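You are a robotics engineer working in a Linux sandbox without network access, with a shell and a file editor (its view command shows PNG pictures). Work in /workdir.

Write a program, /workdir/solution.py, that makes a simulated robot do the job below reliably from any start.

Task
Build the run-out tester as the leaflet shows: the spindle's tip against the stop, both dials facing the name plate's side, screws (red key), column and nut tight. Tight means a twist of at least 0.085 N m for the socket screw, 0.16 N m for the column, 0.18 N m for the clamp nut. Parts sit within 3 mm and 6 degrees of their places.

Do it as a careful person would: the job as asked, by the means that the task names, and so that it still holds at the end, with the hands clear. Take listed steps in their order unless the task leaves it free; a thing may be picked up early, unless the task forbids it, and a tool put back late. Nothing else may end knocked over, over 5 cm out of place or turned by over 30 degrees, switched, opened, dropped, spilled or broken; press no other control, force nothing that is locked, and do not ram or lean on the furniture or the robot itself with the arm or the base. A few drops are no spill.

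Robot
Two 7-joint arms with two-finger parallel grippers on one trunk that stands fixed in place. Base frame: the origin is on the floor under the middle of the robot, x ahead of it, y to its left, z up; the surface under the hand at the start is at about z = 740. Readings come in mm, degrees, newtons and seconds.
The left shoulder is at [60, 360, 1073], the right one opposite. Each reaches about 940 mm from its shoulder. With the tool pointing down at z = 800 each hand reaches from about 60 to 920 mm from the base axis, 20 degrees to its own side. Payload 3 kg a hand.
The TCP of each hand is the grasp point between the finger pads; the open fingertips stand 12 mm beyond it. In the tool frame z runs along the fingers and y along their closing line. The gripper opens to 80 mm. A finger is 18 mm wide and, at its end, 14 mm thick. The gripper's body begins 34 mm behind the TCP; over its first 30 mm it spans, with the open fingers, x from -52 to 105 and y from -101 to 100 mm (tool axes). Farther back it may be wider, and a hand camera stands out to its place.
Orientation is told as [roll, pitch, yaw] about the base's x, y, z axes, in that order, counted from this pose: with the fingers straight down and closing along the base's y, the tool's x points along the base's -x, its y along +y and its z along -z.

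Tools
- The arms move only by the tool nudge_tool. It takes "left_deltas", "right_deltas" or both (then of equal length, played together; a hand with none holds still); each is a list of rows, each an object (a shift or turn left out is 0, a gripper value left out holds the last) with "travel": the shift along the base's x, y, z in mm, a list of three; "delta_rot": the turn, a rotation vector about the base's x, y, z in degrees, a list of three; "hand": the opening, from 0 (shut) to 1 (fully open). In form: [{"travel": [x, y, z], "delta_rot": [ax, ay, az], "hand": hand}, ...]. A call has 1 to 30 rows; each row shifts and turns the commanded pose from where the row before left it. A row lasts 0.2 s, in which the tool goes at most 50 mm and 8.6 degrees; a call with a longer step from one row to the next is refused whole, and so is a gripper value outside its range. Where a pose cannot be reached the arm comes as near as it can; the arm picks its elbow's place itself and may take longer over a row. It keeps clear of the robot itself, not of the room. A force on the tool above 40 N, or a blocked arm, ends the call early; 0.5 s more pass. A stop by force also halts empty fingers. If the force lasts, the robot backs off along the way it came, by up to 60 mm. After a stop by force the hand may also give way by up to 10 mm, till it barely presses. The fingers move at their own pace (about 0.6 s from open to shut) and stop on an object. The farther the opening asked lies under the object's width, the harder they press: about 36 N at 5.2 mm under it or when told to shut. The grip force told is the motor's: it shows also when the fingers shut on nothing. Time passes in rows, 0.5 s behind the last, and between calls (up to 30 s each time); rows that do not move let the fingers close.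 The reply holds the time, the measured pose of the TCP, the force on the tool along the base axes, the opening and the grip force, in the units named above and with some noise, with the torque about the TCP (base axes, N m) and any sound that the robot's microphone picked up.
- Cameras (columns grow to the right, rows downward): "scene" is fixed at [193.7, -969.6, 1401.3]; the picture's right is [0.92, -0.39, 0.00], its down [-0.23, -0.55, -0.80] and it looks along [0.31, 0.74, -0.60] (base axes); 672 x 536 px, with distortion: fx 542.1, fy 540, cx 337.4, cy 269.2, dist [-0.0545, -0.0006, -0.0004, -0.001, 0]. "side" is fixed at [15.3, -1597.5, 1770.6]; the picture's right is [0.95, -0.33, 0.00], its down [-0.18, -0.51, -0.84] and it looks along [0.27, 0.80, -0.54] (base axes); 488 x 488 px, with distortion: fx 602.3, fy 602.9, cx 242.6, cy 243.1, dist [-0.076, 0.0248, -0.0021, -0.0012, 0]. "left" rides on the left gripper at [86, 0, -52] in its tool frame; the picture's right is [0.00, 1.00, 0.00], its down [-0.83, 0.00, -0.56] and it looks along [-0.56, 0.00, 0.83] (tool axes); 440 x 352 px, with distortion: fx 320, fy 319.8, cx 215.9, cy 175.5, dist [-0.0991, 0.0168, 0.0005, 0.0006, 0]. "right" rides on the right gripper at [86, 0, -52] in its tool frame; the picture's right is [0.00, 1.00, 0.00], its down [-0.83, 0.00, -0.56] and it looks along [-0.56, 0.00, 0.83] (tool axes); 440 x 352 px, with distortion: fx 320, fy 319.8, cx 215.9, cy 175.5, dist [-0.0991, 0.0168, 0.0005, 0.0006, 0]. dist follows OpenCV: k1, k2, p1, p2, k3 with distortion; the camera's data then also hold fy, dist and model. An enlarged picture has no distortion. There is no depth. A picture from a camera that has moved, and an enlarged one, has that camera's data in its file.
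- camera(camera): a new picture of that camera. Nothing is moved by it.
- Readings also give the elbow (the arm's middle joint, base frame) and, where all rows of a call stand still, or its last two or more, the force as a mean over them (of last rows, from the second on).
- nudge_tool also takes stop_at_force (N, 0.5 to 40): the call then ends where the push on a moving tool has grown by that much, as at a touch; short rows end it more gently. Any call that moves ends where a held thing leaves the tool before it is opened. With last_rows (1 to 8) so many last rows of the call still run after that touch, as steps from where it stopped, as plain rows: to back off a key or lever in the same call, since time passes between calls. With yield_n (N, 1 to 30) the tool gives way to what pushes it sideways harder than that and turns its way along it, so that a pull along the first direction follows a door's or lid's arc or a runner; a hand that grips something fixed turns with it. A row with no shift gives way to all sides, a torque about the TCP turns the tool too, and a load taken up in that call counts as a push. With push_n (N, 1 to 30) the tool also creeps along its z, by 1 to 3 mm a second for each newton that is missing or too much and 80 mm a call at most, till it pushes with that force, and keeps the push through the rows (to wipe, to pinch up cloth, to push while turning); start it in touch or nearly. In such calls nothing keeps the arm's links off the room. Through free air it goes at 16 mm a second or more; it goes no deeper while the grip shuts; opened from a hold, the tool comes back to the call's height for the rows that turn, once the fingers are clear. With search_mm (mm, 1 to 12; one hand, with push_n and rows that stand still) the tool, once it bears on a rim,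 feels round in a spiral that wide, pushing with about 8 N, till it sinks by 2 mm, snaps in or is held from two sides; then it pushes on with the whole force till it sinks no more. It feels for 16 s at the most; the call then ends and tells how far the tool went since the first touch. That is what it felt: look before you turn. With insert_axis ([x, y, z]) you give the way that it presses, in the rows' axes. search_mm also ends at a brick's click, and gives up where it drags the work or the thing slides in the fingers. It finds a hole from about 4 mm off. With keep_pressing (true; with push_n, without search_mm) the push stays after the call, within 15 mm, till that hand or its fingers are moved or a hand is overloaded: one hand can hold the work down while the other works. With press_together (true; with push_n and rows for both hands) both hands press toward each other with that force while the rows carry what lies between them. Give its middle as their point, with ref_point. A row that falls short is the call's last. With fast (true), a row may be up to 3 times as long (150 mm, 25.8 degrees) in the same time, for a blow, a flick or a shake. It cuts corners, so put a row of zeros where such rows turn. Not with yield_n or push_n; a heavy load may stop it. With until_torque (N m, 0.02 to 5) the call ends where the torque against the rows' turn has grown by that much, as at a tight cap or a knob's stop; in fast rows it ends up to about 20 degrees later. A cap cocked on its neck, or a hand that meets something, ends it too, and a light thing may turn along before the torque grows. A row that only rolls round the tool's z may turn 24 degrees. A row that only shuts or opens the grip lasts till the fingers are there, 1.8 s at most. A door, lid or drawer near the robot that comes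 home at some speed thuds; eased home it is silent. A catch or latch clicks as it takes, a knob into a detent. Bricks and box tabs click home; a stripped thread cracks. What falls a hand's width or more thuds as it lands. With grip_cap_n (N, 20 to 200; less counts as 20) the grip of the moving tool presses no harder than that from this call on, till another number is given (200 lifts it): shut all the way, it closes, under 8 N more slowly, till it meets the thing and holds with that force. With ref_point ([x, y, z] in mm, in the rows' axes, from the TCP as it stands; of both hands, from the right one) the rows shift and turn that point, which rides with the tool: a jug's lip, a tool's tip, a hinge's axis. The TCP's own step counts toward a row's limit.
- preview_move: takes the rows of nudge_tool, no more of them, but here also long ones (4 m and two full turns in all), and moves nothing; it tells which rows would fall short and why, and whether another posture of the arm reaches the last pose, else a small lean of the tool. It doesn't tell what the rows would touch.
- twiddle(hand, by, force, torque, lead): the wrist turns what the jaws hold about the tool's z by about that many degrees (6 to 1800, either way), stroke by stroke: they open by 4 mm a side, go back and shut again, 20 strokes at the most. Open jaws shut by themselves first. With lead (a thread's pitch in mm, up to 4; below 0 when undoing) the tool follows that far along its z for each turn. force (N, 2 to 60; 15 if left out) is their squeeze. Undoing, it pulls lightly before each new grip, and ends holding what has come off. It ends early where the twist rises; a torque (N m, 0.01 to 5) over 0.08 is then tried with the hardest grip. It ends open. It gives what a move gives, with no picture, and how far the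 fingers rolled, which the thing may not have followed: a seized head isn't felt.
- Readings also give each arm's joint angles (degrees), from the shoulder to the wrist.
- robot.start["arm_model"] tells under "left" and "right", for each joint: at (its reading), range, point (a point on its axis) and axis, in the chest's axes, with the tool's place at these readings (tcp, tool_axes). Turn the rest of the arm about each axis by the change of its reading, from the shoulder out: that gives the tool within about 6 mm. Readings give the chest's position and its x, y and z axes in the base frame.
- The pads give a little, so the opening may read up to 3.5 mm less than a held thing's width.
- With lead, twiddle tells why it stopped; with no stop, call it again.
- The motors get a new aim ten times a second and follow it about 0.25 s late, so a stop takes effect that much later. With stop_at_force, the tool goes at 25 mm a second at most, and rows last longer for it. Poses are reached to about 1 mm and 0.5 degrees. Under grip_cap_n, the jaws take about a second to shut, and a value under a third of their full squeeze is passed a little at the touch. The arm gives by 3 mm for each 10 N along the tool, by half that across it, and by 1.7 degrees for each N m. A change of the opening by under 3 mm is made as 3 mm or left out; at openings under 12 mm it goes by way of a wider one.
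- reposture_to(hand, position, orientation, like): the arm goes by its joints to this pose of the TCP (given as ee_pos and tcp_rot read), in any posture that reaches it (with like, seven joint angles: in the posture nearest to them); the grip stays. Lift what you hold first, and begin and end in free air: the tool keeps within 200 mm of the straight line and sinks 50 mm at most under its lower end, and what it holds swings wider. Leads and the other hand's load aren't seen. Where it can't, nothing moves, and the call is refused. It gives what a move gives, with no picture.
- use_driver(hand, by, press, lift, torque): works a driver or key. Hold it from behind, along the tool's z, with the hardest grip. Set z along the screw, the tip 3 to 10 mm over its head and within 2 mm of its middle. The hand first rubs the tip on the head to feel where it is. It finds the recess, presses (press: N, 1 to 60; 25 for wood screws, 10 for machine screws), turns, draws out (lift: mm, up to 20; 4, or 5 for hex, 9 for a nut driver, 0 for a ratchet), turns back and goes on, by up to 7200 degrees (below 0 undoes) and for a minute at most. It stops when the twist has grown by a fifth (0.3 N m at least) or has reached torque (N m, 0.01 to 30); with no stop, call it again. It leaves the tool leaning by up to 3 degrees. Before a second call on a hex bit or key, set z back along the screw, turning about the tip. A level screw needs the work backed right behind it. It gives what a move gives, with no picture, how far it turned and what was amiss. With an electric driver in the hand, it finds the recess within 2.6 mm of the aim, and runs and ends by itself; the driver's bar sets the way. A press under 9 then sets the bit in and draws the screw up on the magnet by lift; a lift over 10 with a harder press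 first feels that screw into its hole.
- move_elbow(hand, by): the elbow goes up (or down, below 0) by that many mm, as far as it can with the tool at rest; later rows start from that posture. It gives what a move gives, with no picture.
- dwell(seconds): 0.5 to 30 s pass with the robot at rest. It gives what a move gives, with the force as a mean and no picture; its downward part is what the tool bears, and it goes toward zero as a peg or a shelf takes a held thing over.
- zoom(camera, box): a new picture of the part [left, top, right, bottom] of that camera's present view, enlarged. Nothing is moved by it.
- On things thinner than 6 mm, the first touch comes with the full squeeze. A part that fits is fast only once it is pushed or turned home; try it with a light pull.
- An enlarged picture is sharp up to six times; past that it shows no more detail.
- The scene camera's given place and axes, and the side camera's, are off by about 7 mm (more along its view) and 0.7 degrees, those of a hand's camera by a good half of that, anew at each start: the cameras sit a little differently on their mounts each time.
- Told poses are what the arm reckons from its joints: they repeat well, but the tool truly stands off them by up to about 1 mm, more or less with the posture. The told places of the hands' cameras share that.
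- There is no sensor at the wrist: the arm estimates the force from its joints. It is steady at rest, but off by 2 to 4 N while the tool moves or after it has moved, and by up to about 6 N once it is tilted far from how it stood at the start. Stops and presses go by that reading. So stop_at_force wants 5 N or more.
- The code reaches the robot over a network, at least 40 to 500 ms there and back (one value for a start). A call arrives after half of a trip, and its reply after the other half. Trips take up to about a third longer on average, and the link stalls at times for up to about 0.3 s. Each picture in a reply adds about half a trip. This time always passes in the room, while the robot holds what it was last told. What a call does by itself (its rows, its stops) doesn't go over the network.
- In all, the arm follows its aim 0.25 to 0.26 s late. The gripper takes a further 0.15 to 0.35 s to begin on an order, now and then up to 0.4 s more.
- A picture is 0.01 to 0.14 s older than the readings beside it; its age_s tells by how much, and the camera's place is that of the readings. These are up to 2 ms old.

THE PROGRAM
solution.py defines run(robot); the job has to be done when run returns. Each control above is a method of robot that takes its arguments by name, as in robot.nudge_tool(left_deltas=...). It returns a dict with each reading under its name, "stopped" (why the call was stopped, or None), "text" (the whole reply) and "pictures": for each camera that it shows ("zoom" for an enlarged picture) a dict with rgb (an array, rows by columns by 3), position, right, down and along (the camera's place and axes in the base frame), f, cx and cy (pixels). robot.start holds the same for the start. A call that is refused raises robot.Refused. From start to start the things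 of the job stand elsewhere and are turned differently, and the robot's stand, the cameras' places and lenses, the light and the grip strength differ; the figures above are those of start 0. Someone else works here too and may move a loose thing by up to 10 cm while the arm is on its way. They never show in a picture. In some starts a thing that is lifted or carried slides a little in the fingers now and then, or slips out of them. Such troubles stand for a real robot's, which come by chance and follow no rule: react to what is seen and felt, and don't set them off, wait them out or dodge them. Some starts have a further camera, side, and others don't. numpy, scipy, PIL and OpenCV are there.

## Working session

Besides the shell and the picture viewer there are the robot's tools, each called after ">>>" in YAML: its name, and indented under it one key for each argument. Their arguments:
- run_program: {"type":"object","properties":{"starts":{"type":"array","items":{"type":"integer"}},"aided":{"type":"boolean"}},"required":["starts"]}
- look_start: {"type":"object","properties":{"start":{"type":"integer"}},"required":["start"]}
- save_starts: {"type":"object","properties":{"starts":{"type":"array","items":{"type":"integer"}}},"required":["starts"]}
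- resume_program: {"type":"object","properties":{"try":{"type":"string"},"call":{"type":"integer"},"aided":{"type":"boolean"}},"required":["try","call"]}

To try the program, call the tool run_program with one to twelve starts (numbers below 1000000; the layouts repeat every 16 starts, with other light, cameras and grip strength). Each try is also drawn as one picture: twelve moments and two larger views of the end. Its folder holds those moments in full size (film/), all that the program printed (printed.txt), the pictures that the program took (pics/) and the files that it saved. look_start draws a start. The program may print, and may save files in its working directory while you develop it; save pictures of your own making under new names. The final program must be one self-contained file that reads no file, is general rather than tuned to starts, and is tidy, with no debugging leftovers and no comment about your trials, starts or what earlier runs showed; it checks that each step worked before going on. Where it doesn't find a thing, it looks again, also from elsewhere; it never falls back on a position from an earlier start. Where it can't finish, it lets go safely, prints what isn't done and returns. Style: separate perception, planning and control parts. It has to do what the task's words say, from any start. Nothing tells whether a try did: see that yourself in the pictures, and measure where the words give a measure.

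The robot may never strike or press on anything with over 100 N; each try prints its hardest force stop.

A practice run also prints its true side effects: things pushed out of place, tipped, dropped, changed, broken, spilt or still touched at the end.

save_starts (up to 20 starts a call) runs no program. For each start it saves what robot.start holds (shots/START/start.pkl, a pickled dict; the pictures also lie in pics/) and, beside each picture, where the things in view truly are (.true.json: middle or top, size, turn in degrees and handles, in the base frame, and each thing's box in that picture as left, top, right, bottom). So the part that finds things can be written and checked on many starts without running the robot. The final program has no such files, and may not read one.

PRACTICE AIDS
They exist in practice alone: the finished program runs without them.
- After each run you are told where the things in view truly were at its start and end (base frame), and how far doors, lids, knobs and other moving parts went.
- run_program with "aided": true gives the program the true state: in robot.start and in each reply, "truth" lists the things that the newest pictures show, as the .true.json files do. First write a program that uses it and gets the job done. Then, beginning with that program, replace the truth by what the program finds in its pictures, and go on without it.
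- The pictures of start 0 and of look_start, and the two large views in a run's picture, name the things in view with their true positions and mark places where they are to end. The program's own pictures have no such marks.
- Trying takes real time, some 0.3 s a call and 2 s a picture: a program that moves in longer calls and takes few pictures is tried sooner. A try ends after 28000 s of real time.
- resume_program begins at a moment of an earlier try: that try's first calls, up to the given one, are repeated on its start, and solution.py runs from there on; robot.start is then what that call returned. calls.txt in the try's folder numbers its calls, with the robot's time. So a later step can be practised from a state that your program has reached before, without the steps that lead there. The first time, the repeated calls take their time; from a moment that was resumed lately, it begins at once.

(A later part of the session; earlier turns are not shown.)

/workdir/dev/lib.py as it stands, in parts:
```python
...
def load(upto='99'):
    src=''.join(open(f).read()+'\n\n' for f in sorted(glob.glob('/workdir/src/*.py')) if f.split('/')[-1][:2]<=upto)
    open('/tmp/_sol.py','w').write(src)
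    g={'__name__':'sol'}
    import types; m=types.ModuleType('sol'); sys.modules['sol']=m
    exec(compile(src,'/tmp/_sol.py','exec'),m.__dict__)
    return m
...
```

```bash
cd /workdir; cat > /tmp/t6.py <<'E'
import glob,json,cv2,numpy as np,os
B={121:(510,56,-12),123:(444,46,-163),126:(528,27,-69),128:(393,-118,89),129:(414,80,-12),132:(450,73,9),134:(560,-5,-175),135:(579,47,-95),140:(449,22,-12),149:(425,64,-59)}
ims=[]
for s,b in B.items():
    a=np.radians(b[2]); front=np.array([np.sin(a),-np.cos(a),0]); c=np.array([b[0],b[1],800.])
    fs=[f for f in sorted(glob.glob(f'runs/045_start{s}/pics/*.png'),key=lambda f:int(os.path.basename(f).split('_')[0])) if 'zoom' not in f][-7:]
    best=[]
    for f in fs:
        j=json.load(open(f[:-4]+'.json')); eye=np.array(j['position']); d=(c-eye)/np.linalg.norm(c-eye)
        best.append((-(d@front)+3*(d@np.array(j['along'])),f))
    f=max(best)[1]; im=cv2.resize(cv2.imread(f),(440,352)); cv2.putText(im,f'{s} {os.path.basename(f)[:4]}',(3,14),0,0.5,(0,255,255)); ims.append(im)
ims+=[np.zeros_like(ims[0])]*2
cv2.imwrite('/tmp/m.png',np.vstack([np.hstack(ims[i:i+4]) for i in (0,4,8)]))
E
python /tmp/t6.py
```

```text
(no output)
```

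View /tmp/m.png

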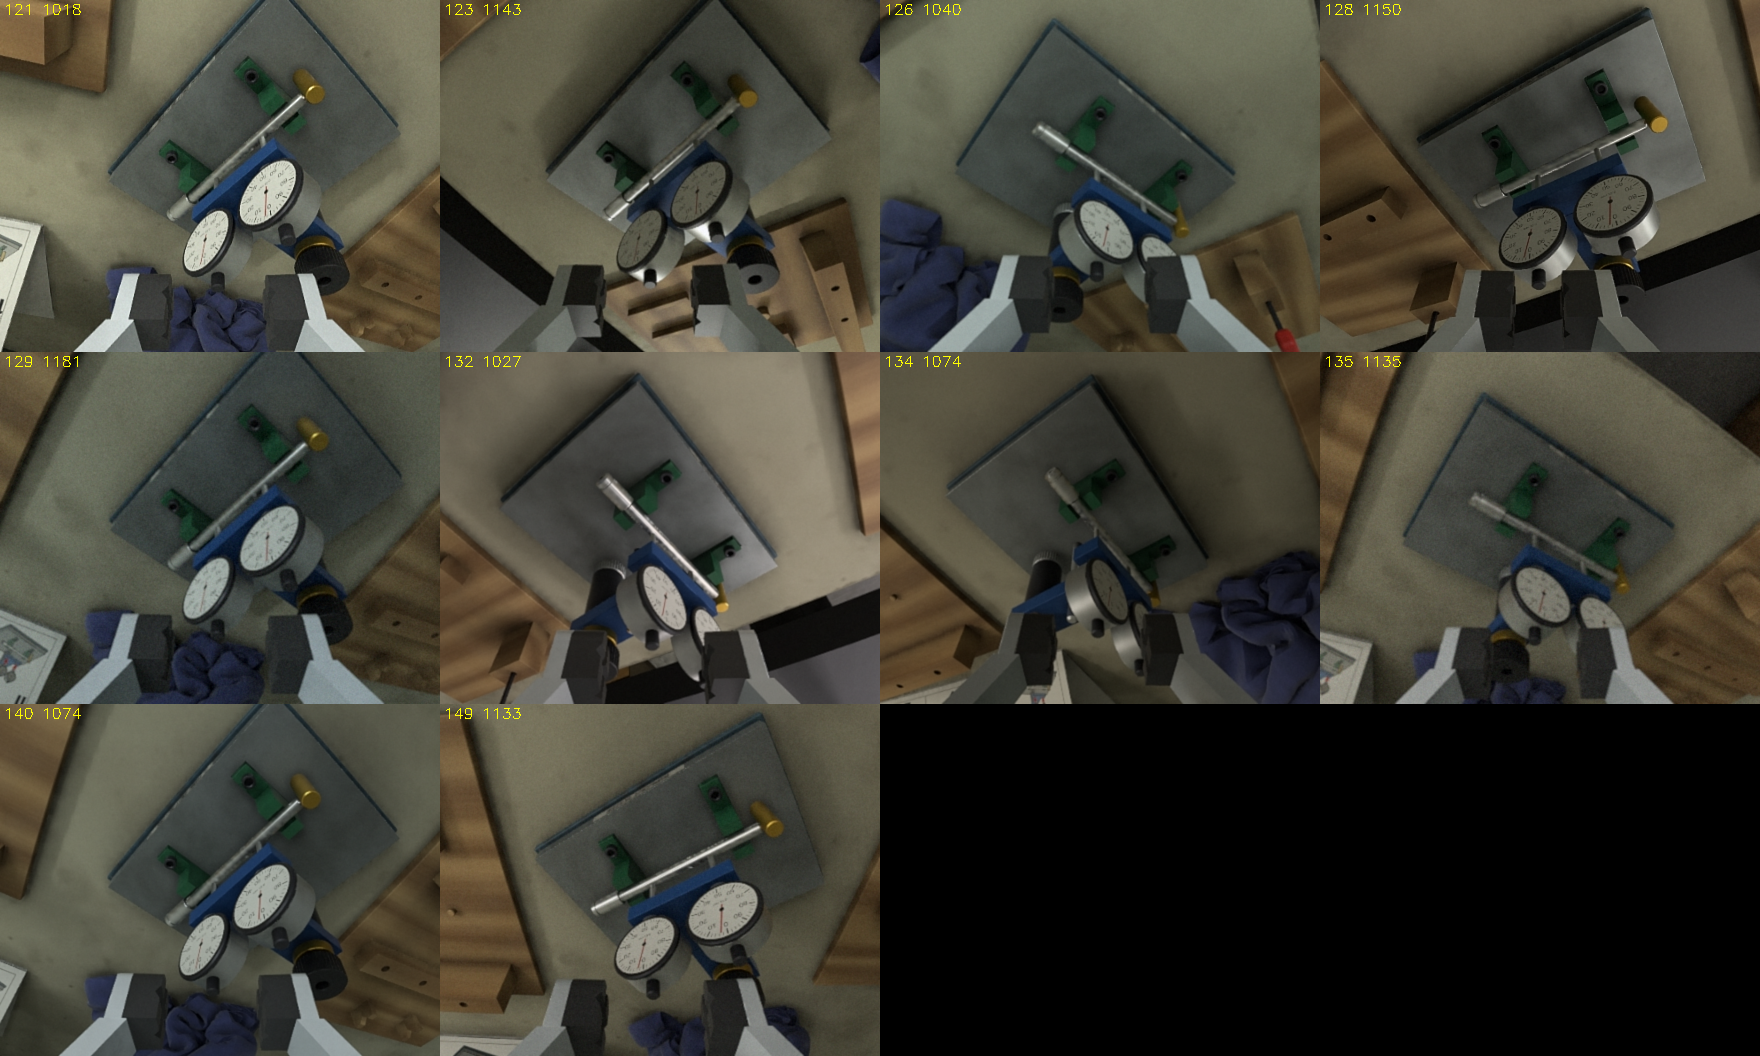

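```bash
cd /workdir; cat > /tmp/t7.py <<'E'
import glob,json,cv2,numpy as np,os
B={121:(510,56,-12),123:(444,46,-163),126:(528,27,-69),128:(393,-118,89),129:(414,80,-12),132:(450,73,9),134:(560,-5,-175),135:(579,47,-95),140:(449,22,-12),149:(425,64,-59)}
ims=[]
for s,b in B.items():
    a=np.radians(b[2]); front=np.array([np.sin(a),-np.cos(a),0]); c=np.array([b[0],b[1],753.])+77*front; best=[]
    for f in glob.glob(f'runs/045_start{s}/pics/*.png'):
        if 'zoom' in f: continue
        j=json.load(open(f[:-4]+'.json')); d=c-np.array(j['position']); z=d@np.array(j['along'])
        if z<50: continue
        u=j['cx']+j['f']*(d@np.array(j['right']))/z; v=j['cy']+j['f']*(d@np.array(j['down']))/z
        if 70<u<2*j['cx']-70 and 50<v<2*j['cy']-120: best.append((-(d@front)/np.linalg.norm(d)*j['f']/z,f,u,v,j['f']/z))
    q,f,u,v,k=max(best); im=cv2.getRectSubPix(cv2.imread(f),(int(130*k),int(100*k)),(u,v))
    im=cv2.resize(im,(325,250),interpolation=cv2.INTER_CUBIC); cv2.putText(im,str(s),(3,14),0,0.5,(0,255,255)); ims.append((q,im))
ims=[im for q,im in sorted(ims,key=lambda e:-e[0])[:6]]
cv2.imwrite('/tmp/m.png',np.vstack([np.hstack(ims[i:i+3]) for i in (0,3)]))
E
python /tmp/t7.py; cmp solution.py /tmp/solution_045.py && echo unchanged
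```

```text
unchanged
```

View /tmp/m.png

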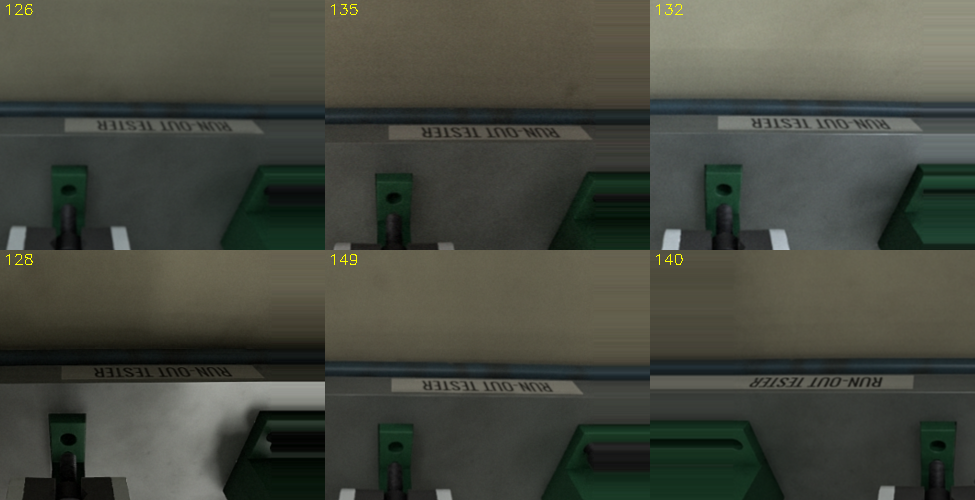

